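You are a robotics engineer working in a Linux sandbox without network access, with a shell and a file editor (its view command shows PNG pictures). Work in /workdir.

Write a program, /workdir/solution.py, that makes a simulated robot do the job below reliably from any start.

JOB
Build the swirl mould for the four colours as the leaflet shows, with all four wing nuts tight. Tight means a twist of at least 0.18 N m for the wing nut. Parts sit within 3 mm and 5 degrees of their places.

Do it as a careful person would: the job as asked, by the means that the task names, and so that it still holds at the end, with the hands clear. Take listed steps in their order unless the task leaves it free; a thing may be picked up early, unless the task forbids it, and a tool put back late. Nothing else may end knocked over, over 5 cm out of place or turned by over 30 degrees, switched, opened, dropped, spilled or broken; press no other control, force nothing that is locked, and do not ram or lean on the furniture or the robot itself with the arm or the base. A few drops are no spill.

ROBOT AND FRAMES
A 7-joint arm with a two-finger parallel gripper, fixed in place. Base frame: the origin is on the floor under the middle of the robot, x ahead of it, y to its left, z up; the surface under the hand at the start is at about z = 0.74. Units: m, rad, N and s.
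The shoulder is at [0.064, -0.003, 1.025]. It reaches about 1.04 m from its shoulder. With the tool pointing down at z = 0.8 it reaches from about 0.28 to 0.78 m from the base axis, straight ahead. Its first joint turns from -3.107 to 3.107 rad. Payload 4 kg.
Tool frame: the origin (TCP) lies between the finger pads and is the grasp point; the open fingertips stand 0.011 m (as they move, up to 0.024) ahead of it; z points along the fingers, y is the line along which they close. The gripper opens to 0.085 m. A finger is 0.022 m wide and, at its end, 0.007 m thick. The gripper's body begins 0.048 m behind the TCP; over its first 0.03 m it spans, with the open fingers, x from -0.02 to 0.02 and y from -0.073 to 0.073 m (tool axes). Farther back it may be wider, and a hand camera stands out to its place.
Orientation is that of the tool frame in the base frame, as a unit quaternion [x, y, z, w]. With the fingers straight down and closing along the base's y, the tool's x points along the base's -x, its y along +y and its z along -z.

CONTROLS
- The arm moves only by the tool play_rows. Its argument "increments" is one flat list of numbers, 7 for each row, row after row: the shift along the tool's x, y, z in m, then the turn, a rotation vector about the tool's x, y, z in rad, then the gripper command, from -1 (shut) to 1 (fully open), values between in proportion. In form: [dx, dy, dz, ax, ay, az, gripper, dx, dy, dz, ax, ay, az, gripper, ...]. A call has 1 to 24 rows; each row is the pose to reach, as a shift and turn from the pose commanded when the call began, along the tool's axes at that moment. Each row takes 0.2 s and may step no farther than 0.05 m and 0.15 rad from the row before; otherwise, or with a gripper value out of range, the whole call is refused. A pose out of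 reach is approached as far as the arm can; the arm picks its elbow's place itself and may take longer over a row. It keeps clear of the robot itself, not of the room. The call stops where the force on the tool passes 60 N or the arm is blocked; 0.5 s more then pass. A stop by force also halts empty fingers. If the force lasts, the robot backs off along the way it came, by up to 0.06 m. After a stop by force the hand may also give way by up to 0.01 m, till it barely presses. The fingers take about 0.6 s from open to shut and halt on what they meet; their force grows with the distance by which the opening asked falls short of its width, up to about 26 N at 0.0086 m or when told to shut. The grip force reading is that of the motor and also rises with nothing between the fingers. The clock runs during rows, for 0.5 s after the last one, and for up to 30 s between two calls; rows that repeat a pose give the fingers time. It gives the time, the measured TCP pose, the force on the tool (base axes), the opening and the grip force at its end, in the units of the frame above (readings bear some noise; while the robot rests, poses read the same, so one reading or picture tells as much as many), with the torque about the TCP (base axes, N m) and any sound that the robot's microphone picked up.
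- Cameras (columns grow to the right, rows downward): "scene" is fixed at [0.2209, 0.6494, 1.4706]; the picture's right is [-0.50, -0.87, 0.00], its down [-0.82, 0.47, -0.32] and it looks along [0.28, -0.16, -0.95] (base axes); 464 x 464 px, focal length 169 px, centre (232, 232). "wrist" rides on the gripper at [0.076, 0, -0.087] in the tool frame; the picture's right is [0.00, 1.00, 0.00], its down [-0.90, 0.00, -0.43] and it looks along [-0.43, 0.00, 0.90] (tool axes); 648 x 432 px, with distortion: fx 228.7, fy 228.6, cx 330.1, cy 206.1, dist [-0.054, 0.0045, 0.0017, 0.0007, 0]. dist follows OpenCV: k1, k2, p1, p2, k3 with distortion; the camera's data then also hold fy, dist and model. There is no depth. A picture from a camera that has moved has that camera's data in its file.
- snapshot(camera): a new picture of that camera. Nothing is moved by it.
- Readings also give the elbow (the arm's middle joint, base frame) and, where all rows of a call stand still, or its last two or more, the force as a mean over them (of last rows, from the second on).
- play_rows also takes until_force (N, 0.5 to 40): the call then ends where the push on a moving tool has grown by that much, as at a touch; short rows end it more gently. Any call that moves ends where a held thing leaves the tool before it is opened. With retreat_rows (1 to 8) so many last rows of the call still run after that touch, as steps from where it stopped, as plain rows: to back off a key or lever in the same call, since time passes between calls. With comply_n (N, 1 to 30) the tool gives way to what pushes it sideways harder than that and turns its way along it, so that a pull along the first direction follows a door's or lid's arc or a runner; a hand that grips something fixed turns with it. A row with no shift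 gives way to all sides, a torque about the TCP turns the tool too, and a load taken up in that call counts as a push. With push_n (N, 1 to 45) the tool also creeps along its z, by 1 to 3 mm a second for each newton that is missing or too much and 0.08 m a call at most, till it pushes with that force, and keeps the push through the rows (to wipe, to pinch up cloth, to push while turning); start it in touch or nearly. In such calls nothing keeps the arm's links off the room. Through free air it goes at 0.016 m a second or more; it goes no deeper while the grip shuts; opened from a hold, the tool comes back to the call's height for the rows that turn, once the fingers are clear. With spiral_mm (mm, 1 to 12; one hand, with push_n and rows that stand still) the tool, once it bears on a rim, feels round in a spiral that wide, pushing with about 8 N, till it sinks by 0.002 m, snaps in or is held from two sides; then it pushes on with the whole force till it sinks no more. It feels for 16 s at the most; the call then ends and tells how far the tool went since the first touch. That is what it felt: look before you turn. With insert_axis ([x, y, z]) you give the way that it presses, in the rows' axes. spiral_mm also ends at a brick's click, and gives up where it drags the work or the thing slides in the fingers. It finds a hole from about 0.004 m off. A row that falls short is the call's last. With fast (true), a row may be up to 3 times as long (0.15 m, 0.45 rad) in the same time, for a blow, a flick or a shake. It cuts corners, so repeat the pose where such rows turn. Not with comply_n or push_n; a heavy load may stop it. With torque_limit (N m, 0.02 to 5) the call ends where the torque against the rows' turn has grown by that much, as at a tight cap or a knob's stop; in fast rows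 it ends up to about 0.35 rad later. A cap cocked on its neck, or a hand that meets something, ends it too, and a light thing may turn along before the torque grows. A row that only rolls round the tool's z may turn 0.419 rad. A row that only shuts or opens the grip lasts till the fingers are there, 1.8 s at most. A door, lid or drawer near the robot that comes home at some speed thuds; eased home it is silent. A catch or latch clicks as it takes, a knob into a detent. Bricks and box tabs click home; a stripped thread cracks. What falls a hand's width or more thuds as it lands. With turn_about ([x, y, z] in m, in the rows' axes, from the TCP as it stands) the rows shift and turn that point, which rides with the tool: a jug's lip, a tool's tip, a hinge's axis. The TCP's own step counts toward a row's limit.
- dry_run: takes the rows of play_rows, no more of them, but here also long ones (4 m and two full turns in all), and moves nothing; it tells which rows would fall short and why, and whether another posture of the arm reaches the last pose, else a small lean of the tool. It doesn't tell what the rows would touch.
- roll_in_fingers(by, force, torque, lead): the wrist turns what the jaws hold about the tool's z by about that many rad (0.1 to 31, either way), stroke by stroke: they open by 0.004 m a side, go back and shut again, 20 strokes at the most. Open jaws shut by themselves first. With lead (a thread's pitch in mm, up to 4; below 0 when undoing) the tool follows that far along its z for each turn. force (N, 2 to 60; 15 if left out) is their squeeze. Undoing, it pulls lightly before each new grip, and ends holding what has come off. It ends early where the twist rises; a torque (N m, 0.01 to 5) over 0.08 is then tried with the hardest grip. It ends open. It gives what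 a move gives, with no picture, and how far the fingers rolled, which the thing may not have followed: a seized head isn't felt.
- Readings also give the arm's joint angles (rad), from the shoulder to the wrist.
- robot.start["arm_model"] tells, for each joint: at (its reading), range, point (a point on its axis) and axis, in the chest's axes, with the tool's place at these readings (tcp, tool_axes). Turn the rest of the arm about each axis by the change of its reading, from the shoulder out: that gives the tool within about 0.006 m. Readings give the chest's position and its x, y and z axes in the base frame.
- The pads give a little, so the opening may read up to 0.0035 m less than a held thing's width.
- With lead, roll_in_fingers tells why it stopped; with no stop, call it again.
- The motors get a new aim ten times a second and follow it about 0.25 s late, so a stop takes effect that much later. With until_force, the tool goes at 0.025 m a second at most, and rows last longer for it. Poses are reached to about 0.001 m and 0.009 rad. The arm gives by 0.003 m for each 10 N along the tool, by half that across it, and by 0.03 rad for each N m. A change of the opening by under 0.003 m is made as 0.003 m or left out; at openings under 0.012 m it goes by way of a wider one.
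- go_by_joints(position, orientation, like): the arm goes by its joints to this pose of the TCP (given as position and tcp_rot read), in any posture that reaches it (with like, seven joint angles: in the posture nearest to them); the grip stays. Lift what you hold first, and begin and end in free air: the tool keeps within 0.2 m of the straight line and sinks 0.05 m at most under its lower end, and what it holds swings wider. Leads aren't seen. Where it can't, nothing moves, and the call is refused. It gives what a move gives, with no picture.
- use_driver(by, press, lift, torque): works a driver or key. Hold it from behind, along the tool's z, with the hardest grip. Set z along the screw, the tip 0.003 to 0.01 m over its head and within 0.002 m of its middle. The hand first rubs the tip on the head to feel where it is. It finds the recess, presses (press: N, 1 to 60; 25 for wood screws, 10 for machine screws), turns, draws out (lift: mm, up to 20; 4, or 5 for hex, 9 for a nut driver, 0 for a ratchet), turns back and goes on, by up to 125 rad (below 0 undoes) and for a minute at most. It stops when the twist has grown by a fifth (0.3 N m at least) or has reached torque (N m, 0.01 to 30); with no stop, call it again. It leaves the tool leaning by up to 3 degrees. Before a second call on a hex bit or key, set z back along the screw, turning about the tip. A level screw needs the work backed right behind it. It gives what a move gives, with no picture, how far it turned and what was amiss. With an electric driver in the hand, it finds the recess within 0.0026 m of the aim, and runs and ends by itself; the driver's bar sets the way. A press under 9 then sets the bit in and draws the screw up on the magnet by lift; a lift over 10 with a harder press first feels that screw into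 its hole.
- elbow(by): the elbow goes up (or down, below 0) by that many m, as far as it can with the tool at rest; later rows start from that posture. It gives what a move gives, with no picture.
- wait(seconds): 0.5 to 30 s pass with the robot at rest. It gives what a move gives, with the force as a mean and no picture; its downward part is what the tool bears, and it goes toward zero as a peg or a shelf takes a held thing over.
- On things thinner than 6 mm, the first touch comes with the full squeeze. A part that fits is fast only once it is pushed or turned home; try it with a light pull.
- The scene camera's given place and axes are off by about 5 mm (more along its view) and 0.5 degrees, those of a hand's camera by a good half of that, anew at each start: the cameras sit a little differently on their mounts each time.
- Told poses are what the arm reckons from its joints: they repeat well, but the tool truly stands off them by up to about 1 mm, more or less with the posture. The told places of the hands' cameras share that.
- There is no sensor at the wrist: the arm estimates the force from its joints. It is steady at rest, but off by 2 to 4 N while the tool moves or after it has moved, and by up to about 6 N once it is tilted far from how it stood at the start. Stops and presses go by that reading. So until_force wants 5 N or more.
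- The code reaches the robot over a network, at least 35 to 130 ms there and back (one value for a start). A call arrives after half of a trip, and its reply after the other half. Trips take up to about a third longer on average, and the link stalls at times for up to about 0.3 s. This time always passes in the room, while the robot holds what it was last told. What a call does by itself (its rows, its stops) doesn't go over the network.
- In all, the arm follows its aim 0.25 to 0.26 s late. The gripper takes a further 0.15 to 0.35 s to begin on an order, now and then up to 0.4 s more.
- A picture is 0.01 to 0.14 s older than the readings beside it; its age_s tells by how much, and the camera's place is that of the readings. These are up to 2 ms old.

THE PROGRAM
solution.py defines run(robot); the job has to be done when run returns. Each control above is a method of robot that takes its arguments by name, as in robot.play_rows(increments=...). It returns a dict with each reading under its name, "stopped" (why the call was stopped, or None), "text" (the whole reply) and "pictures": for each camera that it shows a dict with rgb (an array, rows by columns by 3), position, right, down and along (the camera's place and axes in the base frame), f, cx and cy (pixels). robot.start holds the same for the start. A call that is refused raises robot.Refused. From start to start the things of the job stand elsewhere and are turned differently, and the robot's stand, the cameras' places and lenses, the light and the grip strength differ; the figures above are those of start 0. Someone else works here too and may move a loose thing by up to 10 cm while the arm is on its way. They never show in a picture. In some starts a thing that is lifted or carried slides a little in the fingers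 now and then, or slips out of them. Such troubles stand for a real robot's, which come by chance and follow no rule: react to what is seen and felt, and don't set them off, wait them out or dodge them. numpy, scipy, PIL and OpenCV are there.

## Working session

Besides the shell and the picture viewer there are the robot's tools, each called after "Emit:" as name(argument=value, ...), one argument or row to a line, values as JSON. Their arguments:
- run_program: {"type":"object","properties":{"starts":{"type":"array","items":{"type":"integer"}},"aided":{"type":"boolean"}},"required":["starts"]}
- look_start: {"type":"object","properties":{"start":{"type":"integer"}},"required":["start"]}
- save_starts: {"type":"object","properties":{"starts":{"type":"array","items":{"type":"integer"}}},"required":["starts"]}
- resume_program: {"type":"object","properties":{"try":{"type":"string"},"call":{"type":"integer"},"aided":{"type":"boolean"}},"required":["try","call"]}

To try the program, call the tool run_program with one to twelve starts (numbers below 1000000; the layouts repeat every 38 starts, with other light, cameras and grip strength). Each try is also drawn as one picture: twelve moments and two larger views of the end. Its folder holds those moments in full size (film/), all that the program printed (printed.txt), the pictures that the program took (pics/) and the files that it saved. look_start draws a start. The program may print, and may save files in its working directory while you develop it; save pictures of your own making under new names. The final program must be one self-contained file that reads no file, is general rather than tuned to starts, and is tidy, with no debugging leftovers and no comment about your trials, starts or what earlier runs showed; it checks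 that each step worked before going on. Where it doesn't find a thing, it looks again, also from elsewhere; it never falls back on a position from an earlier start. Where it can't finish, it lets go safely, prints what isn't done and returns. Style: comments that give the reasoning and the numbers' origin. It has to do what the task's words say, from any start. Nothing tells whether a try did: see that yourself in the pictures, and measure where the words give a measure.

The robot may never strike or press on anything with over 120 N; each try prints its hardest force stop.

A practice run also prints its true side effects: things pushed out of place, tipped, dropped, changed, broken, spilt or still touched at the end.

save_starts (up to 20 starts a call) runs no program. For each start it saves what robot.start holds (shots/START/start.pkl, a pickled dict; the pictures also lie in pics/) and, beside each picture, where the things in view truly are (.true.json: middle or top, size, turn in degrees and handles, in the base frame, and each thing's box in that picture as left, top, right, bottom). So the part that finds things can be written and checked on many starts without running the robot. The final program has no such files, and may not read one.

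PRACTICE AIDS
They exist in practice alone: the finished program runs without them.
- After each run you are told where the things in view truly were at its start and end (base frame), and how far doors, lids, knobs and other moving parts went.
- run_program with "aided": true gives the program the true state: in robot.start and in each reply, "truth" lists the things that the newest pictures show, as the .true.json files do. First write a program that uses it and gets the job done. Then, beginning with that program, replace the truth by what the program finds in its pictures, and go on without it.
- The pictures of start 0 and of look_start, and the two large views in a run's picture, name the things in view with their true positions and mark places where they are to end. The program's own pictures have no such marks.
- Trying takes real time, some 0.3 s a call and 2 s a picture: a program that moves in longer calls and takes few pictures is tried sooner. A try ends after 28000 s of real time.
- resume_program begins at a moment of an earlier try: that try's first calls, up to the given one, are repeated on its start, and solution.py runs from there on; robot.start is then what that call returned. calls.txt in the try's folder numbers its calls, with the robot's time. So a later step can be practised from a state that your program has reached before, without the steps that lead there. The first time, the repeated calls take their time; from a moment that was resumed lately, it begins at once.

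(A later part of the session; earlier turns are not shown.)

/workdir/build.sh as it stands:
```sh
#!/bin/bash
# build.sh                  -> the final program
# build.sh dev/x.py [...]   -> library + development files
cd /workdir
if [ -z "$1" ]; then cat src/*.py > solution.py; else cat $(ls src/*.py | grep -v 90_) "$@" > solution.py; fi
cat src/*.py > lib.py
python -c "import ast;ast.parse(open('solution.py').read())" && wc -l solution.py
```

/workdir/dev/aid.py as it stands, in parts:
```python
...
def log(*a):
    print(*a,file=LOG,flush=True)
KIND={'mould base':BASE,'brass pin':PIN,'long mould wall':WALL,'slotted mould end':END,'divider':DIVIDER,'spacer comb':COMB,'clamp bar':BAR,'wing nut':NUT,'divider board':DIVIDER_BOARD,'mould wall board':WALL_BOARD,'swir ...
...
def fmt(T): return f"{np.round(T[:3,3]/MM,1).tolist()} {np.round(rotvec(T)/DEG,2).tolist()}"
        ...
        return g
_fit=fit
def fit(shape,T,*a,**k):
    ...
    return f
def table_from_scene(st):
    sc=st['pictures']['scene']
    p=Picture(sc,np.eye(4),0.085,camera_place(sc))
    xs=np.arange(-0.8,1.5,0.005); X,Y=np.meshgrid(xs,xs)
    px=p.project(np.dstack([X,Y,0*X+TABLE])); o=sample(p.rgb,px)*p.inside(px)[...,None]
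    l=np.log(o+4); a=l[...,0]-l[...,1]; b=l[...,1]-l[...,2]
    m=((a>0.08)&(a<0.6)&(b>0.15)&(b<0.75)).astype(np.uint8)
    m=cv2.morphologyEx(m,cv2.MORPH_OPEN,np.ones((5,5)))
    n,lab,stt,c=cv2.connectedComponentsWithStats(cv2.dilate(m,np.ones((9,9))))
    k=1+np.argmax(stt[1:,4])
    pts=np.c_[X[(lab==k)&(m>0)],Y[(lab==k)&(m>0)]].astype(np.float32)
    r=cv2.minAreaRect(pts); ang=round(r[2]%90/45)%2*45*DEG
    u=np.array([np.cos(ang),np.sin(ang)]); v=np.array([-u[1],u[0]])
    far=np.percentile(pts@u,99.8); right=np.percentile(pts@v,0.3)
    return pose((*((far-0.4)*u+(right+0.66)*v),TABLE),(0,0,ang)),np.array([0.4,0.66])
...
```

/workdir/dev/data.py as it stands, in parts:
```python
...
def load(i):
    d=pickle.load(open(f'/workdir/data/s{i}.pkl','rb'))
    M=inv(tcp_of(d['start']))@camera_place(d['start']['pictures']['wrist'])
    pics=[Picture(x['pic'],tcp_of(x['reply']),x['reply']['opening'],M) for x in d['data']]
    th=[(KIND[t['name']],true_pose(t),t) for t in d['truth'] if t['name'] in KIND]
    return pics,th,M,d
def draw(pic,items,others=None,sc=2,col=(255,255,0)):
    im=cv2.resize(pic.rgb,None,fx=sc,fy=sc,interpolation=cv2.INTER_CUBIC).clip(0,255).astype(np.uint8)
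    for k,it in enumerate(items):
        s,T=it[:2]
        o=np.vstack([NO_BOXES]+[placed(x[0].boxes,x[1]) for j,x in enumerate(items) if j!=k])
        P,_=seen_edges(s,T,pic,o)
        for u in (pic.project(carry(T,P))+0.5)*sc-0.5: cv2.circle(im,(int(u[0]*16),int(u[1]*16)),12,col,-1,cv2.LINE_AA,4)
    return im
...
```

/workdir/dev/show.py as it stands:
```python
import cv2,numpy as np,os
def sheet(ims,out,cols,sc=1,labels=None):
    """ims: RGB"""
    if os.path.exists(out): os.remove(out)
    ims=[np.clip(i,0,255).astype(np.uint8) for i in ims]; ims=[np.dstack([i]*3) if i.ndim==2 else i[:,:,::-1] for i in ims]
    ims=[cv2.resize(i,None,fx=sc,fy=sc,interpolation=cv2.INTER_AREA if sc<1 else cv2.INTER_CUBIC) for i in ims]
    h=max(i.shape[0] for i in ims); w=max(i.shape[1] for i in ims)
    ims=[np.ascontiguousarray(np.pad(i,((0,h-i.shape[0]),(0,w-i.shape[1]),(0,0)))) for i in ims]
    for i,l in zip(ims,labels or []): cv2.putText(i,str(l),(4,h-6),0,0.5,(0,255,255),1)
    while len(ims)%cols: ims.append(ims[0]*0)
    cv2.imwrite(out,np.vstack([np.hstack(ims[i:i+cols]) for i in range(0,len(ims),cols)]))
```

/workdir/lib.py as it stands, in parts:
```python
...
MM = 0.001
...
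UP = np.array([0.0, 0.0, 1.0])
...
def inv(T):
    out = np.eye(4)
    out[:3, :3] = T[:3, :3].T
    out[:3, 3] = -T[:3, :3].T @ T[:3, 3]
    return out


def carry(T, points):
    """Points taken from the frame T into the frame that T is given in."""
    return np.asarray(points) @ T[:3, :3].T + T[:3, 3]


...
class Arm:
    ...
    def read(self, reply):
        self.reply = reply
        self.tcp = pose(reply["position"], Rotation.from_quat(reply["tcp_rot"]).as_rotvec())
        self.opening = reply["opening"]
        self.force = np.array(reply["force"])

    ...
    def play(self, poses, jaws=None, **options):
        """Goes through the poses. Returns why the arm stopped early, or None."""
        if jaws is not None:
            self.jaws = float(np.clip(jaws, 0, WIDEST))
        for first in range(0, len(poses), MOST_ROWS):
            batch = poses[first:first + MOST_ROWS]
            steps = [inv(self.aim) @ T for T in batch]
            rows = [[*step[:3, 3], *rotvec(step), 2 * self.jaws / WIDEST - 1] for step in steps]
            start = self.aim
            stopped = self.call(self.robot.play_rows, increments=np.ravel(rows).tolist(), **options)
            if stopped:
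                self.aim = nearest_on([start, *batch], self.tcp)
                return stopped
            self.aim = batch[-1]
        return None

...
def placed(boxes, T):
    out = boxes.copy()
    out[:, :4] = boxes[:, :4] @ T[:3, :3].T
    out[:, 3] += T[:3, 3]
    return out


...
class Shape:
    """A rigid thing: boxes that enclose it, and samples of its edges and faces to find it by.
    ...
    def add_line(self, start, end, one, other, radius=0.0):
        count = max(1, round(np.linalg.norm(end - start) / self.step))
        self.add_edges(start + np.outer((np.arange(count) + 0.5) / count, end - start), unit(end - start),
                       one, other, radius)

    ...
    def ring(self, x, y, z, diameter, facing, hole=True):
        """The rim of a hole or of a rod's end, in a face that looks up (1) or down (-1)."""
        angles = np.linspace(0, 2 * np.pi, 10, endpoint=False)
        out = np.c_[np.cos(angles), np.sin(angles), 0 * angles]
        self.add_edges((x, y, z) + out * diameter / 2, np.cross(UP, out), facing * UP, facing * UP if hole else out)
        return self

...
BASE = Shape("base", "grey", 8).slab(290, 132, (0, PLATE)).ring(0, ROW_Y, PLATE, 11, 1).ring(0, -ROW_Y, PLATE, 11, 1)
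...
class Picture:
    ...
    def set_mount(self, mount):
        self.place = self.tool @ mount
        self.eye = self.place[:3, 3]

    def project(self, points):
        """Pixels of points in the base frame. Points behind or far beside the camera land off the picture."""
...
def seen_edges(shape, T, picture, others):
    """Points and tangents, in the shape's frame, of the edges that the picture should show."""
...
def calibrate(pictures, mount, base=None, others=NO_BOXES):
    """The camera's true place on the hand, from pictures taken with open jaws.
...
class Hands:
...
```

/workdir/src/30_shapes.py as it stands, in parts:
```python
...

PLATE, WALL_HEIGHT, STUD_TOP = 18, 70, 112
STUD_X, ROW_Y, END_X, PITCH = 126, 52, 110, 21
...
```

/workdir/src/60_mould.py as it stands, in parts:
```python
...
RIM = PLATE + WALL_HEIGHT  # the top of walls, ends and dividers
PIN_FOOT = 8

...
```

```bash
cd /workdir; grep -n "" runs/013_start0/log.txt | sed -n '36,125p' | cut -c1-190 | sed 's/play_rows/pr/; s/ j3=/ j/; s/M=\[[^]]*\] //'
```

```text
36:   fit pin n=180 s=0.79 d=[1.0, -0.4, -2.7] [0.45, -0.67, 0.01]
37:['base', 'wall', 'wall', 'end', 'end', 'divider', 'divider', 'divider', 'comb', 'bar', 'bar', 'nut', 'nut', 'nut', 'nut', 'divider board', 'pin', 'pin', 'wall board']
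38:===== wall [-0.0, 0.0, 63.2] [180.0, 0.0, 0.0] 0.041999999999999996 0.041999999999999996
39:#16 pr 20  t=24.0 p=[0.2152, 0.6174, 0.8689] F=[-1.6, -0.1, 1.5] op=0.0416 ff=0.0 j0.401  
40:#17 snapshot
41:   fit wall n=100 s=0.94 d=[-0.1, 0.0, 1.0] [0.03, 0.11, 0.08]
42:#18 pr 1  t=25.0 p=[0.2151, 0.617, 0.8435] F=[-3.5, -0.3, 1.0] op=0.0416 ff=0.2 j0.393  
43:#19 pr 6 {'until_force': 7} t=27.0 p=[0.2154, 0.6171, 0.8087] F=[-2.3, 0.3, 1.6] op=0.0416 ff=0.2 j0.379  
44:#20 pr 5  t=29.1 p=[0.2154, 0.6173, 0.8092] F=[-2.4, -1.7, 1.5] op=0.02 ff=25.8 j0.379  {'mean force': [-2.39, -0.74, 1.57]}
45:#21 pr 4  t=30.5 p=[0.2152, 0.6173, 0.8443] F=[-3.7, 1.1, -2.8] op=0.02 ff=25.5 j0.38  
46:#22 pr 23  t=35.6 p=[0.4696, 0.4196, 0.9354] F=[-1.3, -0.5, -2.2] op=0.02 ff=25.6 j0.766  
47:#23 snapshot
48:   fit wall n=56 s=0.79 d=[-0.7, 0.0, 0.7] [-0.0, 0.75, 0.1]
49:   fit mould n=87 s=0.94 d=[1.1, 0.4, 0.0] [-0.0, -0.01, -0.07]
50:#24 pr 1  t=36.5 p=[0.4685, 0.4207, 0.9203] F=[-2.4, -0.6, -3.1] op=0.02 ff=25.7 j0.764  
51:#25 snapshot
52:   fit wall n=56 s=0.84 d=[-0.3, -0.0, -0.2] [0.0, -0.24, 0.0]
53:   fit mould n=85 s=0.96 d=[-0.2, -0.3, 0.1] [-0.0, -0.0, 0.16]
54:#26 pr 3 {'until_force': 7} t=37.8 p=[0.4686, 0.421, 0.9042] F=[-1.1, 0.9, -2.9] op=0.02 ff=25.5 j0.782  
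55:#27 snapshot
56:   fit wall n=57 s=0.84 d=[0.3, -0.0, -0.0] [-0.0, -0.05, -0.03]
57:#28 pr 15 {'until_force': 7} t=42.2 p=[0.469, 0.4204, 0.8215] F=[-3.0, 0.3, -2.1] op=0.02 ff=25.7 j0.719 stopped in row 15: the force on the tool changed by 
58:#29 pr 9  t=44.6 p=[0.4685, 0.4206, 0.9207] F=[-2.9, 0.8, -2.4] op=0.02 ff=26.0 j0.757  
59:#30 snapshot
60:   fit wall n=56 s=0.80 d=[-0.7, 0.1, -0.3] [-0.06, 0.81, -0.1]
61:   fit mould n=85 s=0.95 d=[-0.3, 0.3, 0.1] [-0.0, 0.02, 0.05]
62:#31 pr 1  t=45.4 p=[0.4696, 0.4202, 0.9202] F=[-4.2, -0.2, -3.2] op=0.02 ff=26.2 j0.756  
63:#32 pr 3 {'until_force': 7} t=46.6 p=[0.4688, 0.4199, 0.9046] F=[-3.0, 1.2, -2.2] op=0.02 ff=25.8 j0.745  
64:#33 snapshot
65:   fit wall n=57 s=0.81 d=[0.3, 0.0, -0.3] [-0.03, -0.07, -0.02]
66:#34 pr 15 {'until_force': 7} t=51.2 p=[0.4692, 0.4202, 0.8212] F=[-1.7, 0.7, 0.3] op=0.02 ff=26.3 j0.71 stopped in row 15: the force on the tool changed by a
67:#35 pr 5  t=53.2 p=[0.4691, 0.4201, 0.8212] F=[-1.3, 0.5, 2.3] op=0.0419 ff=0.1 j0.71  {'mean force': [-1.44, 0.42, 1.98]}
68:#36 pr 4  t=54.6 p=[0.4683, 0.4199, 0.881] F=[-3.3, 0.3, 0.1] op=0.0419 ff=0.1 j0.735  
69:#37 snapshot
70:   fit mould n=72 s=0.99 d=[0.1, 0.1, 0.0] [0.0, -0.01, -0.15]
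71:   fit wall n=95 s=0.95 d=[0.8, -0.4, -0.2] [-0.02, -0.2, 0.1]
72:RESULT wall [1.0, 0.2, 1.3] [-0.23, 0.22, 0.03]
73:STATE state2.pkl after call 37
74:#38 pr 24  t=60.1 p=[0.4692, 0.419, 0.8979] F=[-2.7, 0.7, -0.1] op=0.0416 ff=0.1 j0.15  
75:#39 pr 10  t=62.7 p=[0.4698, 0.4189, 0.8814] F=[-2.0, 0.0, 2.0] op=0.0419 ff=0.1 j-0.005  
76:#40 snapshot
77:   fit wall n=99 s=0.92 d=[0.4, 0.2, 0.4] [0.1, -0.55, 0.01]
78:#41 pr 1  t=63.5 p=[0.4697, 0.4195, 0.8563] F=[-2.2, 0.8, 0.4] op=0.0419 ff=0.1 j-0.005  
79:#42 pr 6 {'until_force': 7} t=65.5 p=[0.4699, 0.4195, 0.8214] F=[-1.9, 0.7, 2.1] op=0.0416 ff=0.1 j-0.009  
80:#43 pr 5  t=67.4 p=[0.4698, 0.4196, 0.8213] F=[-2.4, 0.0, 2.2] op=0.02 ff=26.0 j-0.01  {'mean force': [-2.15, 0.17, 1.74]}
81:haul (np.float64(0.02624857121013829), np.float64(0.08853108146318518))
82:#44 pr 5 {'until_force': 25} t=69.3 p=[0.4577, 0.3915, 0.8214] F=[-2.2, 4.9, 0.8] op=0.02 ff=25.7 j-0.049  
83:#45 pr 5  t=71.7 p=[0.4576, 0.3912, 0.8214] F=[-3.5, 0.4, 1.1] op=0.0419 ff=0.0 j-0.049  {'mean force': [-3.36, 0.54, 1.04]}
84:#46 pr 4  t=73.0 p=[0.4573, 0.3888, 0.8817] F=[-2.0, -0.7, 1.4] op=0.0419 ff=0.2 j-0.061  
85:#47 snapshot
86:   fit mould n=190 s=0.89 d=[-0.4, -0.6, -0.1] [-0.15, 0.01, 0.01]
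87:   fit wall n=97 s=0.90 d=[-0.8, -0.0, -0.0] [0.02, 0.11, 0.0]
88:===== wall [-1.4, 0.0, 63.1] [0.0, 170.0, 0.0] 0.041999999999999996 0.041999999999999996
89:#48 pr 20  t=77.7 p=[0.0604, 0.6641, 0.8647] F=[-2.8, 0.2, 0.6] op=0.0419 ff=0.0 j-0.178  
90:#49 snapshot
91:   fit wall n=112 s=0.89 d=[1.5, -0.2, 1.7] [0.31, -0.58, -0.05]
92:#50 pr 1  t=78.7 p=[0.0674, 0.6618, 0.842] F=[-2.8, -2.0, -1.6] op=0.0419 ff=0.0 j-0.176  
93:#51 pr 6 {'until_force': 7} t=80.7 p=[0.0757, 0.6611, 0.8072] F=[-2.8, 1.0, 1.3] op=0.0419 ff=0.1 j-0.175  
94:#52 pr 5  t=82.8 p=[0.0755, 0.661, 0.8077] F=[-2.9, -0.1, 1.4] op=0.02 ff=25.7 j-0.175  {'mean force': [-2.83, 0.47, 1.37]}
95:#53 pr 4  t=84.2 p=[0.0745, 0.6617, 0.8431] F=[-0.9, 0.8, -2.6] op=0.02 ff=26.4 j-0.178  
96:#54 pr 24  t=89.7 p=[0.3252, 0.6057, 0.9611] F=[-3.6, -0.4, -2.0] op=0.02 ff=25.7 j0.058  
97:#55 pr 22  t=94.6 p=[0.5357, 0.4606, 0.9364] F=[-3.1, 0.4, -1.6] op=0.02 ff=26.2 j0.274  
98:#56 snapshot
99:   fit wall n=59 s=0.81 d=[0.8, 0.1, 0.0] [-0.14, 0.05, 0.04]
100:   fit mould n=176 s=0.68 d=[0.6, 0.6, -0.4] [0.05, 0.0, 0.19]
101:#57 pr 1  t=95.5 p=[0.5355, 0.4601, 0.9212] F=[-0.9, 1.8, -1.2] op=0.02 ff=25.4 j0.271  
102:#58 snapshot
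103:   fit wall n=59 s=0.83 d=[0.3, 0.0, -0.2] [-0.0, 0.21, 0.03]
104:   fit mould n=162 s=0.70 d=[-0.5, 0.4, -0.2] [0.06, 0.0, -0.08]
105:#59 pr 1  t=96.3 p=[0.5359, 0.4585, 0.9211] F=[-1.7, 2.1, -2.7] op=0.02 ff=25.8 j0.272  
106:#60 pr 3 {'until_force': 7} t=97.5 p=[0.5346, 0.4601, 0.9054] F=[-3.0, 2.1, -2.2] op=0.02 ff=25.9 j0.267  
107:#61 snapshot
108:   fit wall n=59 s=0.78 d=[-0.3, -0.0, 0.1] [0.02, 0.16, -0.03]
109:#62 pr 15 {'until_force': 7} t=100.7 p=[0.535, 0.461, 0.853] F=[-1.3, 4.0, -2.5] op=0.02 ff=25.2 j0.255 stopped in row 10: the force on the tool changed b
110:#63 pr 6  t=102.5 p=[0.5358, 0.4584, 0.9226] F=[-2.7, 1.2, -2.4] op=0.02 ff=25.7 j0.262  
111:#64 snapshot
112:   fit wall n=59 s=0.80 d=[0.0, 0.0, -0.3] [-0.02, 0.39, -0.14]
113:   fit mould n=164 s=0.72 d=[0.9, 0.4, -0.4] [0.06, 0.0, -0.22]
114:#65 pr 1  t=103.3 p=[0.5358, 0.4588, 0.9205] F=[-1.8, 1.0, -1.4] op=0.02 ff=25.6 j0.257  
115:#66 snapshot
116:   fit wall n=61 s=0.77 d=[-0.3, -0.0, 0.1] [0.02, -0.13, -0.03]
117:   fit mould n=163 s=0.72 d=[-1.3, -0.1, -0.0] [0.05, -0.01, -0.08]
118:#67 pr 1  t=104.1 p=[0.536, 0.4575, 0.9209] F=[-2.2, 0.1, -2.0] op=0.02 ff=25.9 j0.257  
119:#68 pr 3 {'until_force': 7} t=105.3 p=[0.5353, 0.4588, 0.9054] F=[-3.0, 2.9, -2.9] op=0.02 ff=26.1 j0.253  
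120:#69 snapshot
121:   fit wall n=60 s=0.83 d=[0.3, 0.0, -0.1] [0.01, 0.27, 0.02]
122:#70 pr 15 {'until_force': 7} t=109.5 p=[0.5363, 0.4595, 0.8213] F=[-5.2, 2.7, 0.9] op=0.02 ff=25.7 j0.234  
123:#71 pr 5  t=111.9 p=[0.5363, 0.4595, 0.8213] F=[-2.9, 0.8, 0.9] op=0.0419 ff=0.1 j0.236  {'mean force': [-3.13, 1.05, 0.45]}
124:#72 pr 4  t=113.2 p=[0.5433, 0.4489, 0.8773] F=[-1.6, 1.3, 1.2] op=0.0419 ff=0.1 j0.241  
125:#73 snapshot
```

View /workdir/runs/013_start0/film.png

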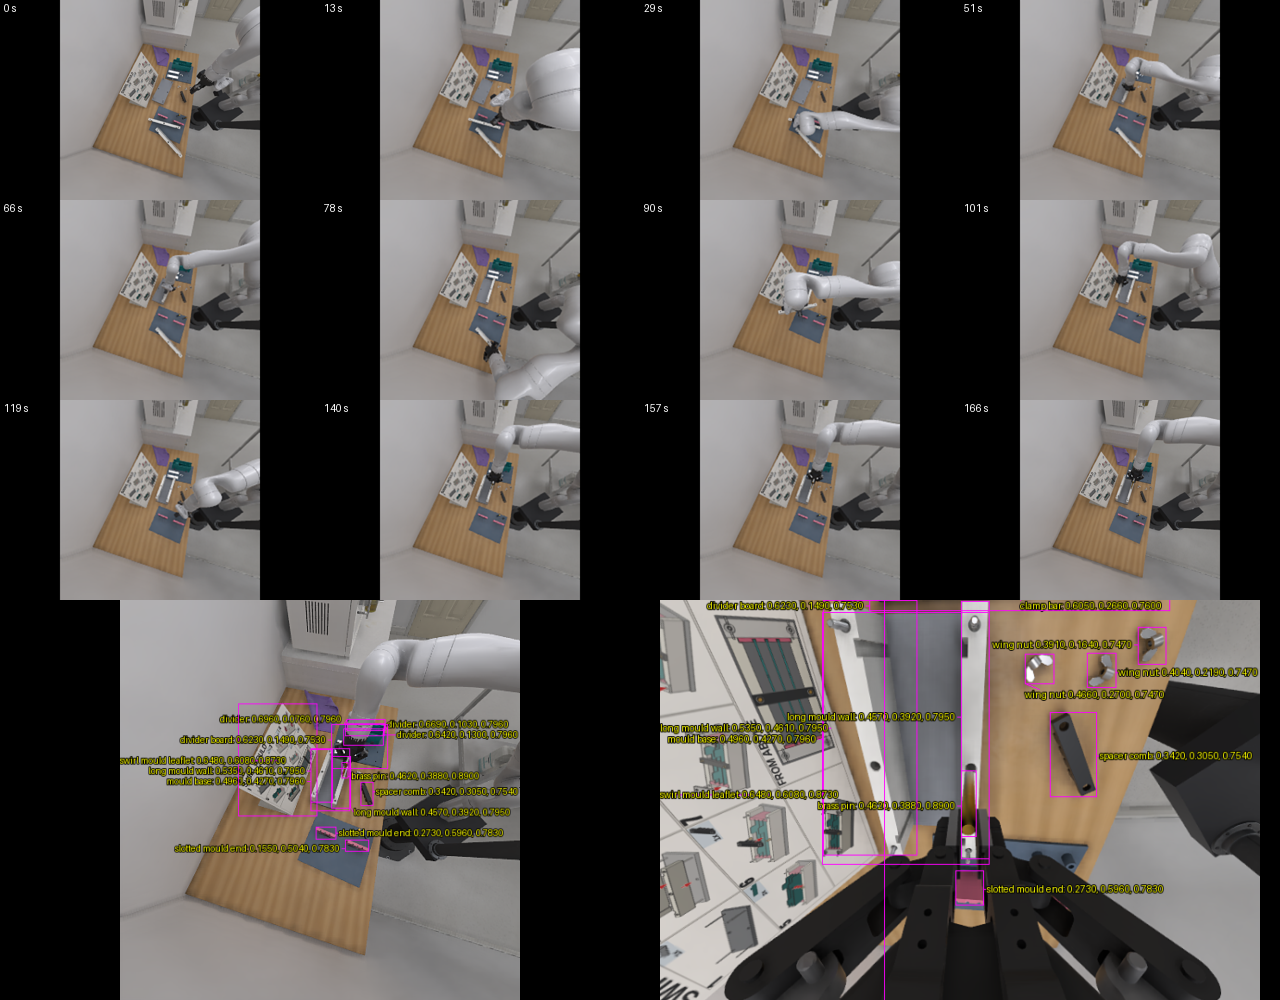

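```bash
cd /workdir && cat > lg.sh <<'E'
#!/bin/bash
# lg.sh run from to
sed -n "$2,$3p" runs/$1/log.txt | sed 's/play_rows/pr/; s/ j3=[-0-9.]*//; s/M=\[[^]]*\] //; s/{.mean force.*//; s/.until_force.: /uf/; s/the force on the tool changed by about/dF/; s/, /,/g' | grep -v snapshot | cut -c1-${4:-130}
E
chmod +x lg.sh; ./lg.sh 013_start0 126 185; cat dev/meas.py | head -50
```

```text
   fit mould n=139 s=0.85 d=[1.7,0.7,-0.7] [0.06,-0.01,0.09]
   fit wall n=129 s=0.85 d=[0.0,-0.4,0.0] [-0.51,-0.04,-0.04]
   fit wall n=110 s=0.93 d=[-2.4,-0.5,-0.2] [0.16,-0.12,0.01]
RESULT wall [-3.3,-2.2,1.8] [0.01,-0.02,-0.16]
STATE state3.pkl after call 73
===== pin [-0.0,0.0,114.4] [0.0,180.0,0.0] 0.032 0.032
#74 pr 24  t=118.8 p=[0.2243,0.4566,0.9188] F=[-3.5,0.3,1.4] op=0.032 ff=0.1  
#75 pr 9  t=121.1 p=[0.1616,0.4316,0.9222] F=[-1.9,-0.3,1.4] op=0.032 ff=0.1  
   fit pin n=33 s=0.76 d=[0.3,2.5,-0.0] [1.43,-0.12,0.02]
#77 pr 1  t=121.9 p=[0.1607,0.4308,0.8976] F=[-3.1,1.0,-0.1] op=0.032 ff=0.0  
#78 pr 6 {uf7} t=123.9 p=[0.1608,0.4312,0.8615] F=[-3.3,1.3,1.4] op=0.0317 ff=0.1  
#79 pr 5  t=125.8 p=[0.1609,0.4312,0.8627] F=[-2.9,0.6,1.1] op=0.0099 ff=25.8  
#80 pr 4  t=127.2 p=[0.1607,0.4314,0.898] F=[-2.5,0.9,-1.0] op=0.0099 ff=26.1  
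#81 pr 24  t=132.6 p=[0.3745,0.4217,0.9893] F=[-2.9,-0.1,-0.9] op=0.0099 ff=26.0  
#82 pr 11  t=135.3 p=[0.4547,0.3917,0.9612] F=[-1.4,-1.1,1.2] op=0.0099 ff=25.6  
   fit pin n=42 s=0.74 d=[0.6,-1.1,-1.1] [-0.62,-1.64,-0.01]
   fit mould n=389 s=0.76 d=[0.2,-0.6,-0.6] [0.0,-0.03,0.01]
   fit wall n=192 s=0.84 d=[0.3,0.3,0.0] [0.17,0.01,-0.01]
   fit wall n=106 s=0.92 d=[0.2,0.1,0.1] [-0.02,0.28,-0.07]
#84 pr 1  t=136.2 p=[0.4552,0.3938,0.9468] F=[-2.0,-0.1,1.0] op=0.0099 ff=25.9  
   fit pin n=36 s=0.78 d=[-2.6,-0.3,-1.0] [-0.24,1.9,0.03]
   fit mould n=366 s=0.79 d=[-0.4,0.2,-0.2] [0.04,-0.01,0.07]
   fit wall n=178 s=0.87 d=[0.1,0.1,-0.0] [0.08,0.1,-0.02]
   fit wall n=103 s=0.90 d=[-0.0,0.1,0.1] [-0.02,0.13,-0.03]
#86 pr 1  t=137.0 p=[0.4564,0.3932,0.9475] F=[-2.7,0.0,0.1] op=0.0099 ff=25.7  
   fit pin n=37 s=0.81 d=[-2.3,-0.1,-0.7] [-0.12,1.69,0.03]
   fit mould n=369 s=0.80 d=[-0.1,-0.4,0.5] [0.03,-0.0,-0.06]
   fit wall n=180 s=0.83 d=[0.1,-0.0,0.0] [-0.05,0.01,0.01]
   fit wall n=98 s=0.95 d=[0.0,0.0,0.1] [-0.02,-0.05,-0.01]
#88 pr 1  t=137.9 p=[0.457,0.3928,0.9488] F=[-2.9,-0.6,0.4] op=0.0099 ff=25.9  
   fit pin n=37 s=0.84 d=[-2.8,0.0,-0.7] [0.01,2.09,0.03]
   fit mould n=352 s=0.80 d=[0.4,-0.1,0.1] [0.03,-0.02,0.04]
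   fit wall n=184 s=0.84 d=[0.0,-0.1,-0.0] [-0.07,-0.07,0.0]
   fit wall n=95 s=0.93 d=[0.0,0.0,0.1] [-0.0,0.01,0.01]
#90 pr 1  t=138.7 p=[0.458,0.3923,0.9494] F=[-1.0,0.4,-0.2] op=0.0099 ff=25.9  
#91 pr 3 {uf7} t=140.0 p=[0.4577,0.3914,0.9443] F=[-1.4,0.8,1.5] op=0.0099 ff=26.5 stopped in row 3: the force on the tool changed
#92 pr 1  t=140.8 p=[0.458,0.3916,0.9495] F=[-0.6,1.0,1.4] op=0.0099 ff=25.7  
   fit pin n=37 s=0.70 d=[-2.7,0.8,-0.7] [0.37,2.23,0.02]
   fit mould n=367 s=0.78 d=[0.1,0.4,0.2] [0.03,-0.01,0.02]
   fit wall n=184 s=0.80 d=[0.2,-0.0,-0.0] [-0.04,-0.0,-0.01]
   fit wall n=91 s=0.92 d=[0.0,0.0,0.1] [-0.01,0.01,0.02]
#94 pr 1  t=141.6 p=[0.4596,0.3897,0.9506] F=[-2.0,-0.2,0.1] op=0.0099 ff=25.7  
   fit pin n=38 s=0.79 d=[-2.7,0.3,-0.6] [0.19,2.1,0.01]
   fit mould n=346 s=0.81 d=[-0.0,-0.1,-0.2] [0.01,0.02,-0.16]
   fit wall n=185 s=0.78 d=[0.1,-0.1,-0.0] [-0.07,-0.0,0.02]
   fit wall n=92 s=0.95 d=[-0.0,0.0,0.0] [-0.01,-0.08,0.01]
#96 pr 1  t=142.5 p=[0.4601,0.3891,0.9517] F=[-1.9,-0.3,0.1] op=0.0099 ff=26.1  
   fit pin n=48 s=0.65 d=[-2.4,0.1,-1.2] [0.15,2.68,0.01]
   fit mould n=338 s=0.82 d=[-0.1,0.3,0.2] [0.01,0.02,0.08]
   fit wall n=187 s=0.80 d=[-0.0,0.0,-0.0] [0.03,-0.02,0.04]
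   fit wall n=92 s=0.97 d=[-0.1,-0.0,0.0] [0.01,-0.11,0.02]
#98 pr 1  t=143.3 p=[0.4619,0.3859,0.9519] F=[-1.5,0.5,0.7] op=0.0099 ff=25.9  
import numpy as np, cv2, pickle, sys
from scipy.spatial.transform import Rotation
from scipy.optimize import least_squares
exec(open('/workdir/src/10_geometry.py').read())
def load(f):
    w=pickle.load(open(f,'rb'))['pictures']['wrist']; T=np.eye(4)
    U,_,V=np.linalg.svd(np.c_[w['right'],w['down'],w['along']]); T[:3,:3]=U@V; T[:3,3]=w['position']
    return dict(img=w['rgb'].astype(np.float32),T=T,w=w)
def proj(v,M,P):
    X=carry(inv(v['T']@M),P); w=v['w']; k1,k2,p1,p2,_=w['dist']
    x,y=X[:,0]/X[:,2],X[:,1]/X[:,2]; r=x*x+y*y; g=1+k1*r+k2*r*r
    return np.c_[w['f']*(x*g+2*p1*x*y+p2*(r+2*x*x))+w['cx']+OFF,w['fy']*(y*g+p1*(r+2*y*y)+2*p2*x*y)+w['cy']+OFF]
OFF=-0.5
def ortho(v,M,T,xr,yr,res=0.0002):
    xs=np.arange(xr[0],xr[1],res); ys=np.arange(yr[1],yr[0],-res); X,Y=np.meshgrid(xs,ys)
    uv=proj(v,M,carry(T,np.c_[X.ravel(),Y.ravel(),0*X.ravel()])).astype(np.float32).reshape(*X.shape,2)
    return cv2.remap(v['img'],uv[...,0],uv[...,1],cv2.INTER_CUBIC).clip(0,255).astype(np.uint8)[:,:,::-1].copy()
def seg(a,b,n): 
    s=np.linspace(0.12,0.88,n)[:,None]; a=np.array(a,float); b=np.array(b,float); return a+(b-a)*s,np.tile(unit(b-a),(n,1))
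def circ(c,r,n=16):
    t=np.arange(n)*2*np.pi/n; return np.array(c)+r*np.c_[np.cos(t),np.sin(t),0*t],np.c_[-np.sin(t),np.cos(t),0*t]
def poly(pts,z,ns):
    return [seg([*pts[i],z],[*pts[(i+1)%len(pts)],z],ns[i]) for i in range(len(pts)) if ns[i]]
def cat(L): return np.vstack([l[0] for l in L]),np.vstack([l[1] for l in L])
def measure(v,uv,n,R):
    s=np.arange(-R-1,R+1.01,0.25); t=n[:,::-1]*[1,-1]
    prof=sum(cv2.remap(v['img'],*[(uv[:,i,None]+n[:,i,None]*s+t[:,i,None]*k).astype(np.float32) for i in (0,1)],cv2.INTER_CUBIC) for k in (-1,0,1))/3
    g=np.linalg.norm(prof[:,4:]-prof[:,:-4],axis=2); s=s[2:-2]
    i=np.argmax(g*np.exp(-0.5*(s/R)**2),1).clip(1,len(s)-2); k=np.arange(len(i))
    for _ in range(3): i=(i+(g[k,i+1]>g[k,i])*1-(g[k,i-1]>g[k,i])*1).clip(1,len(s)-2)
    a,b,c=g[k,i-1],g[k,i],g[k,i+1]
    return s[i]+0.25*np.clip(0.5*(a-c)/(a-2*b+c-1e-6),-1,1),b
def fit(views,model,x0,Rs=(5,3,2,1.5),prior=None):
    """model(x)->(M,points,tangents)"""
    x=np.array(x0,float)
    for R in Rs:
        M,P,D=model(x); obs=[]
        for v in views:
            uv=proj(v,M,P); n=unit(proj(v,M,P+1e-4*D)-uv)[:,::-1]*[1,-1]
            d,g=measure(v,uv,n,R); ok=(uv[:,0]>8)&(uv[:,0]<640)&(uv[:,1]>8)&(uv[:,1]<230)&(g>6)
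            obs.append((ok,uv+n*d[:,None],n))
        def res(x):
            M,P,D=model(x)
            r=[((proj(v,M,P)-t)*n).sum(1)[ok] for v,(ok,t,n) in zip(views,obs)]
            return np.concatenate(r+([prior(x)] if prior else []))
        o=least_squares(res,x,loss='cauchy',f_scale=R/4); x=o.x
    print('   n',len(o.fun),'median|r|',np.median(abs(o.fun)).round(3))
    return x
```

```bash
cd /workdir && ls runs/013_start0/pics | grep png | tr '\n' ' '; cat runs/013_start0/pics/023_wrist.json | head -c 900; python - <<'E'
import sys; sys.path.insert(0,'/workdir/dev')
from show import sheet
import cv2,glob
f=sorted(glob.glob('/workdir/runs/013_start0/pics/*wrist.png'))
pick=[x for x in f if int(x.split('/')[-1][:3]) in (23,37,73,76,77,83,84,85,86,87)]
sheet([cv2.imread(x)[:,:,::-1] for x in pick],'/workdir/v/a.png',3,1,[x[-13:] for x in pick])
E
```

```text
000_scene.png 000_wrist.png 002_wrist.png 004_wrist.png 007_wrist.png 009_wrist.png 013_wrist.png 015_wrist.png 017_wrist.png 020_wrist.png 028_wrist.png 030_wrist.png 032_wrist.png 036_wrist.png 039_wrist.png 044_wrist.png 048_wrist.png 057_wrist.png 060_wrist.png 069_wrist.png 072_wrist.png 075_wrist.png 079_wrist.png 081_wrist.png 084_wrist.png 089_wrist.png 093_wrist.png 102_wrist.png 104_wrist.png 106_wrist.png 108_wrist.png 113_wrist.png 115_wrist.png 117_wrist.png 119_wrist.png 123_wrist.png 125_wrist.png 128_wrist.png 130_wrist.png 133_wrist.png 136_wrist.png 139_wrist.png 143_wrist.png 145_wrist.png 147_wrist.png 149_wrist.png 152_wrist.png 155_wrist.png 158_wrist.png 160_wrist.png cat: runs/013_start0/pics/023_wrist.json: No such file or directory
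```

View /workdir/v/a.png

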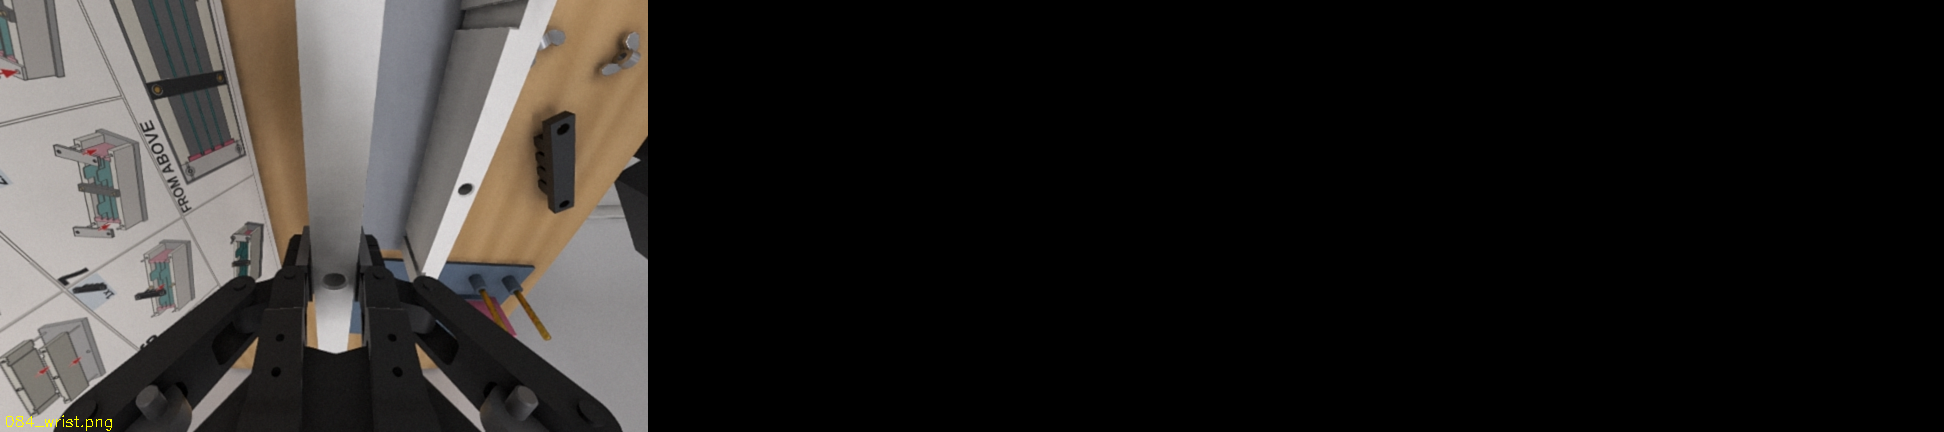

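```bash
cd /workdir && python - <<'E'
s=open('dev/aid.py').read()
old=s[s.index('_fit=fit'):s.index('def table_from_scene')]
s=s.replace(old,'''_fit=fit; FITS=open('fits.pkl','wb'); NPIC=[0]
_look=Hands.look
def look(self):
    p=_look(self); NPIC[0]+=1; p.k=NPIC[0]
    pickle.dump(('pic',p.k,p.tool,p.opening,self.mount,self.robot.n),FITS); FITS.flush()
    return p
Hands.look=look
def fit(shape,T,pictures,others,spread,axes=np.eye(4),search=6,**k):
    f=_fit(shape,T,pictures,others,spread,axes,search,**k)
    if len(pictures)<3:
        log(f'   fit {shape.name} p{pictures[0].k} n={f.count} s={f.support:.2f} d={fmt(inv(T)@f.pose)}')
        pickle.dump(('fit',[p.k for p in pictures],shape.name if shape.name!='mould' else (shape.edges.astype(np.float32),shape.radii.astype(np.float32),shape.boxes),T,others.astype(np.float32),spread,axes,search,f.pose,f.support),FITS); FITS.flush()
    return f
''')
open('dev/aid.py','w').write(s)
E
cat >> dev/data.py <<'E'
SHAPES={s.name:s for s in KIND.values()}
class Run:
    def __init__(s,name):
        import glob
        s.dir=f'/workdir/runs/{name}'; s.files=sorted(glob.glob(s.dir+'/pics/*_wrist.png')); s.meta={}; s.fits=[]
        f=open(s.dir+'/fits.pkl','rb')
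        try:
            while 1:
                r=pickle.load(f)
                if r[0]=='pic': s.meta[r[1]]=r[2:]
                else:
                    sh=SHAPES[r[2]] if isinstance(r[2],str) else Shape('mould','grey',0)
                    if sh.name=='mould': sh.edges,sh.radii,sh.boxes=[x.astype(float) for x in r[2]]
                    s.fits.append(dict(k=r[1][0],ks=r[1],shape=sh,T=r[3],others=r[4].astype(float),spread=r[5],axes=r[6],search=r[7],out=r[8],support=r[9]))
        except EOFError: pass
        s.files=s.files[len(s.files)-len(s.meta):]
    def pic(s,k,mount=None):
        import json
        f=s.files[k-1]; d=json.load(open(f[:-3]+'json')); d['rgb']=cv2.imread(f)[:,:,::-1]
        tool,op,M,n=s.meta[k]
        return Picture(d,tool,op,s.meta[max(s.meta)][2] if mount is None else mount)
    def show(s,k,sc=2,key='out'):
        p=s.pic(k); im=cv2.resize(p.rgb,None,fx=sc,fy=sc,interpolation=cv2.INTER_CUBIC).clip(0,255).astype(np.uint8)
        for f in s.fits:
            if k in f['ks']: dots(im,p,f['shape'],f[key],f['others'],sc,(0,255,255) if f['shape'].name=='mould' else (255,255,0))
        return im
def dots(im,p,shape,T,others,sc,col):
    P,_=seen_edges(shape,T,p,others)
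    for u in (p.project(carry(T,P))+0.5)*sc-0.5: cv2.circle(im,(int(u[0]*16),int(u[1]*16)),14,col,-1,cv2.LINE_AA,4)
    return im
E
cat runs/013_start0/pics/084_wrist.json | tr -d ' \n' | head -c 600; cat > dev/t9.py <<'E'
from data import *
res=[]
for i in (0,2,9,10,13,18,28):
    pics,th,M,d=load(i)
    B=[T for s,T,t in th if s is BASE][0]; o=np.vstack([placed(s.boxes,T) for s,T,t in th if s is not BASE])
    M=calibrate(pics[:10],M)
    for p in pics: p.set_mount(M)
    B=fit(BASE,B,pics,o,[2e-3,2e-3,1e-5,1e-5,1e-5,0.02]).pose
    row=[]
    for z,n in ((18,UP),(0,-UP)):
      for a,b,nn in (((-140,-66),(140,-66),(0,-1,0)),((-140,66),(140,66),(0,1,0)),((-145,-60),(-145,60),(-1,0,0)),((145,-60),(145,60),(1,0,0))):
        s=Shape('e','',4); s.boxes=BASE.boxes; s.add_line(np.array([*a,z],float),np.array([*b,z],float),np.array(nn,float),n)
        f=fit(s,B,pics,o,[3e-3*abs(nn[0])+1e-6,3e-3*abs(nn[1])+1e-6,3e-3,1e-6,1e-6,1e-6],B,search=3); dd=(inv(B)@f.pose)[:3,3]*1000
        row+= [dd@nn,dd[2]] if f.count>40 else [np.nan]*2
    s=Shape('e','',4); s.boxes=BASE.boxes; s.ring(0,52,18,11,1).ring(0,-52,18,11,1)
    f=fit(s,B,pics,o,[1e-3,1e-3,3e-3,1e-6,1e-6,1e-6],B,search=3); row.append((inv(B)@f.pose)[2,3]*1000)
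    print(i,np.round(row,1))
p=pics[-2]; u=p.project(carry(B,(145*MM,0,0)))
sheet([draw(p,[(BASE,B)],sc=3)[:900,300:1800] for p in pics[-3:-1]],'/workdir/v/a.png',1)
E
python dev/t9.py
```

```text
{"position":[0.596,0.3892,0.9749],"right":[-0.7428,-0.6693,-0.0177],"down":[-0.5449,0.5889,0.5969],"along":[-0.389,0.453,-0.8021],"f":228.7,"cx":330.1,"cy":206.1,"fy":228.6,"dist":[-0.054,0.0045,0.0017,0.0007,0],"model":"radial","age_s":0.099}0 [-1.4  4.7  0.   1.3 -2.3  4.4 -0.1  1.2  nan  nan -1.9  0.3  nan  nan -2.9 -1.4  2.1]
2 [-0.2  3.  -0.5  3.6 -0.8  3.9 -0.   3.2 -3.1  0.1  nan  nan -5.4 -0.8  nan  nan  3.3]
9 [-0.   0.8 -0.4  1.7 -0.4  1.6 -1.   2.8 -4.3 -3.2  nan  nan -1.9  0.7  nan  nan  1.4]
10 [-0.2  2.9 -0.5  2.8 -0.5  2.7  0.2  2.3 -2.3  0.4  nan  nan -0.2  3.9  nan  nan  2.8]
13 [ 0.1  1.9 -0.   3.7 -0.5  2.5 -0.1  2.2  nan  nan  nan  nan -7.4 -2.2  nan  nan  3.1]
18 [-0.   2.3 -0.3  1.  -0.3  1.  -0.6  2.  -1.7  0.5  nan  nan  0.1  2.4  nan  nan  1.2]
28 [-0.2  3.9 -1.1  5.  -0.3  2.1  0.6  2.2 -2.9  6.1  nan  nan -1.3  2.1  nan  nan  3.2]
```

View /workdir/v/a.png

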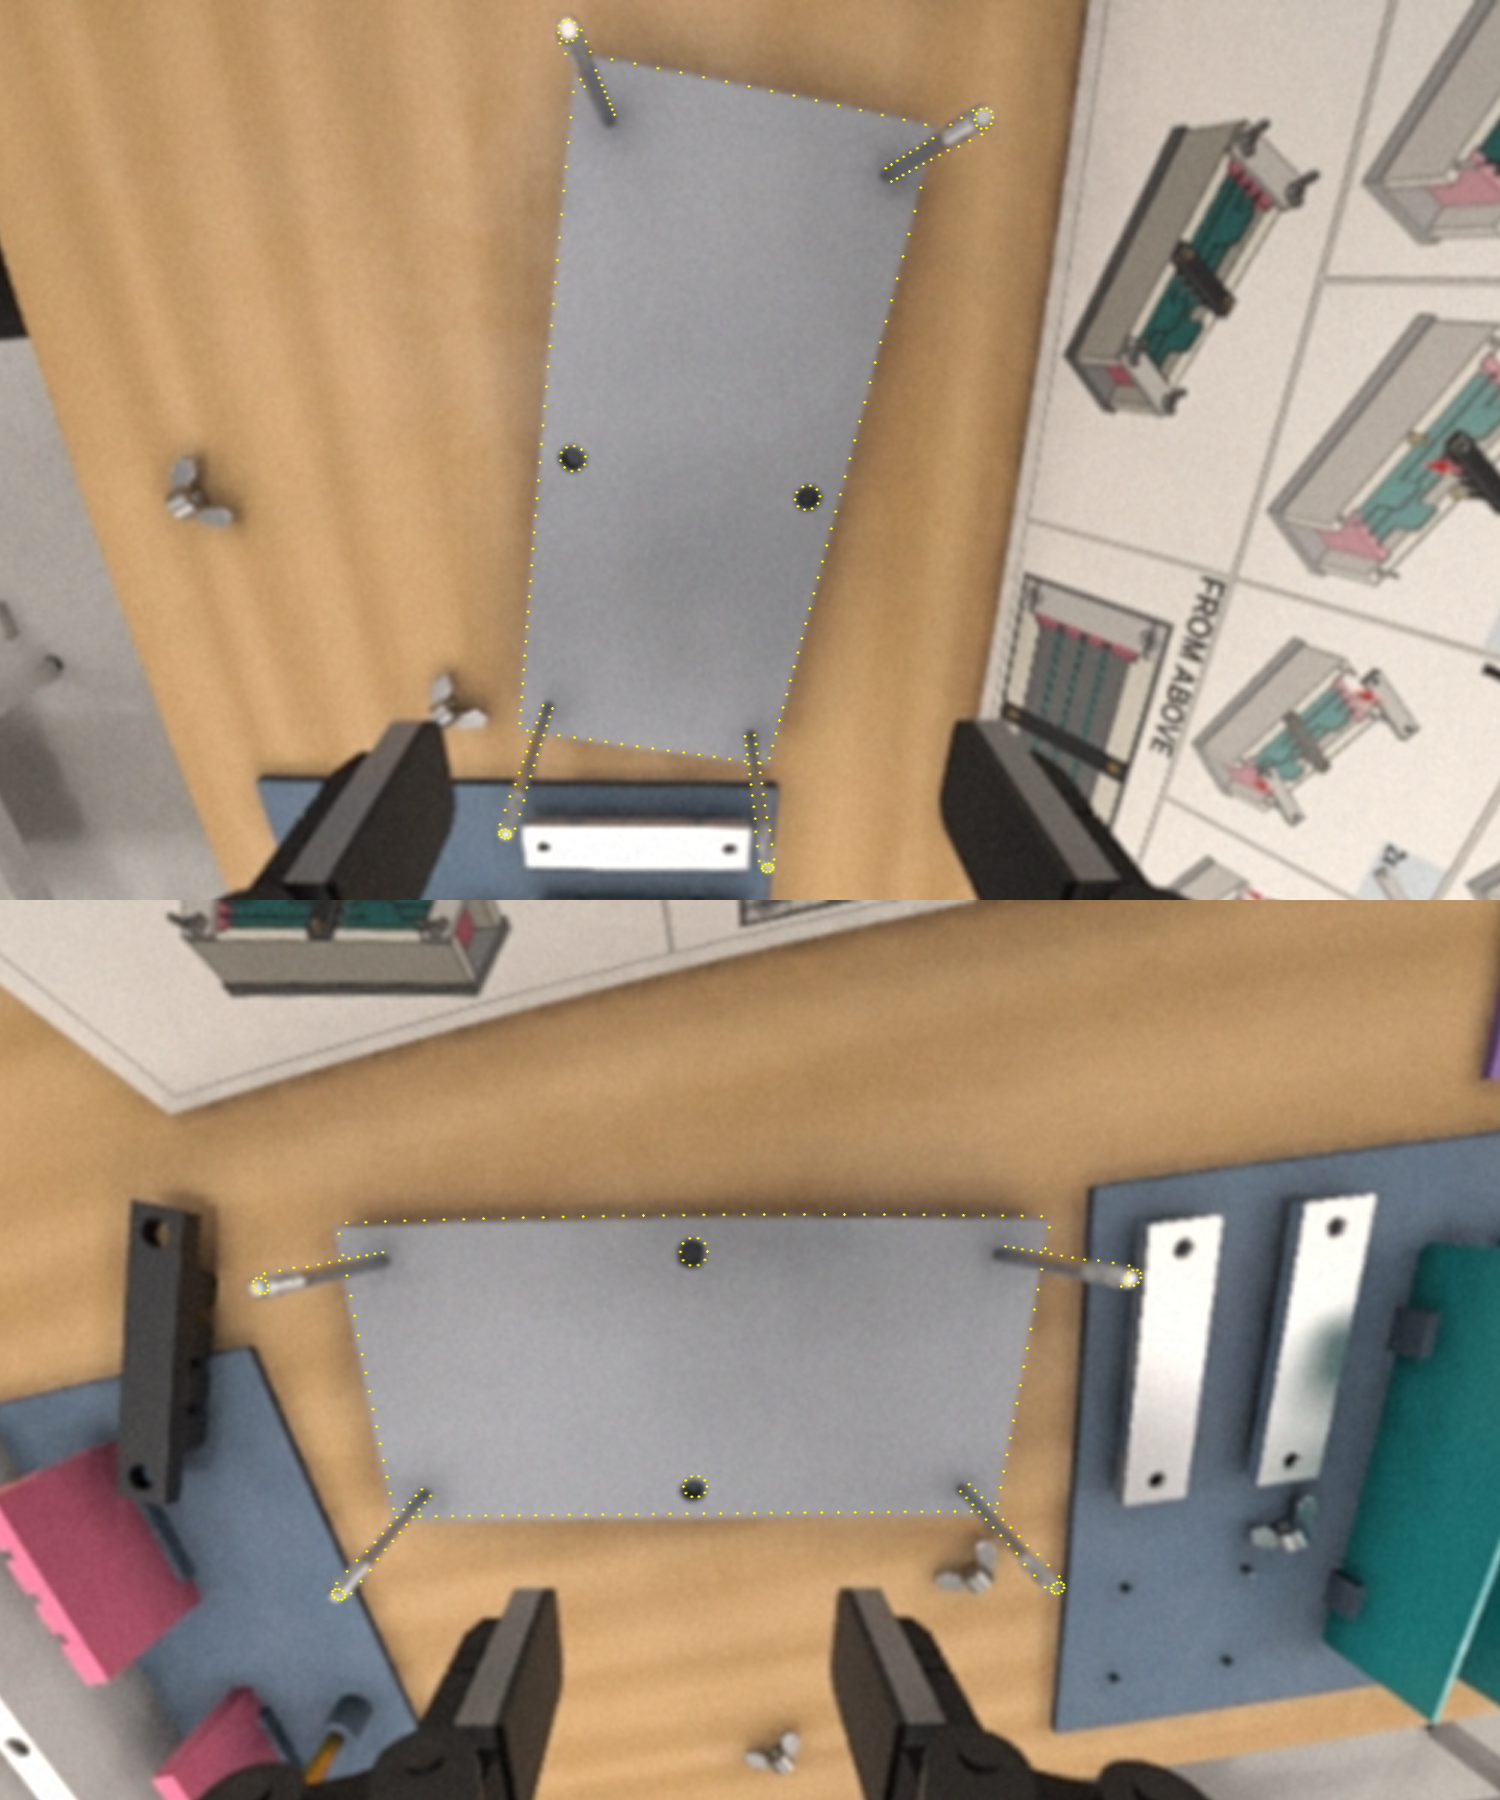

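```bash
cd /workdir && sed -i 's/^PLATE, WALL_HEIGHT, STUD_TOP = 18, 70, 112/PLATE, WALL_HEIGHT, STUD_TOP = 20, 70, 112/' src/30_shapes.py && sed -i 's/^PIN_FOOT = 8/PIN_FOOT = 10/' src/60_mould.py && ./build.sh dev/aid.py dev/main1.py
```

```text
1256 solution.py
```

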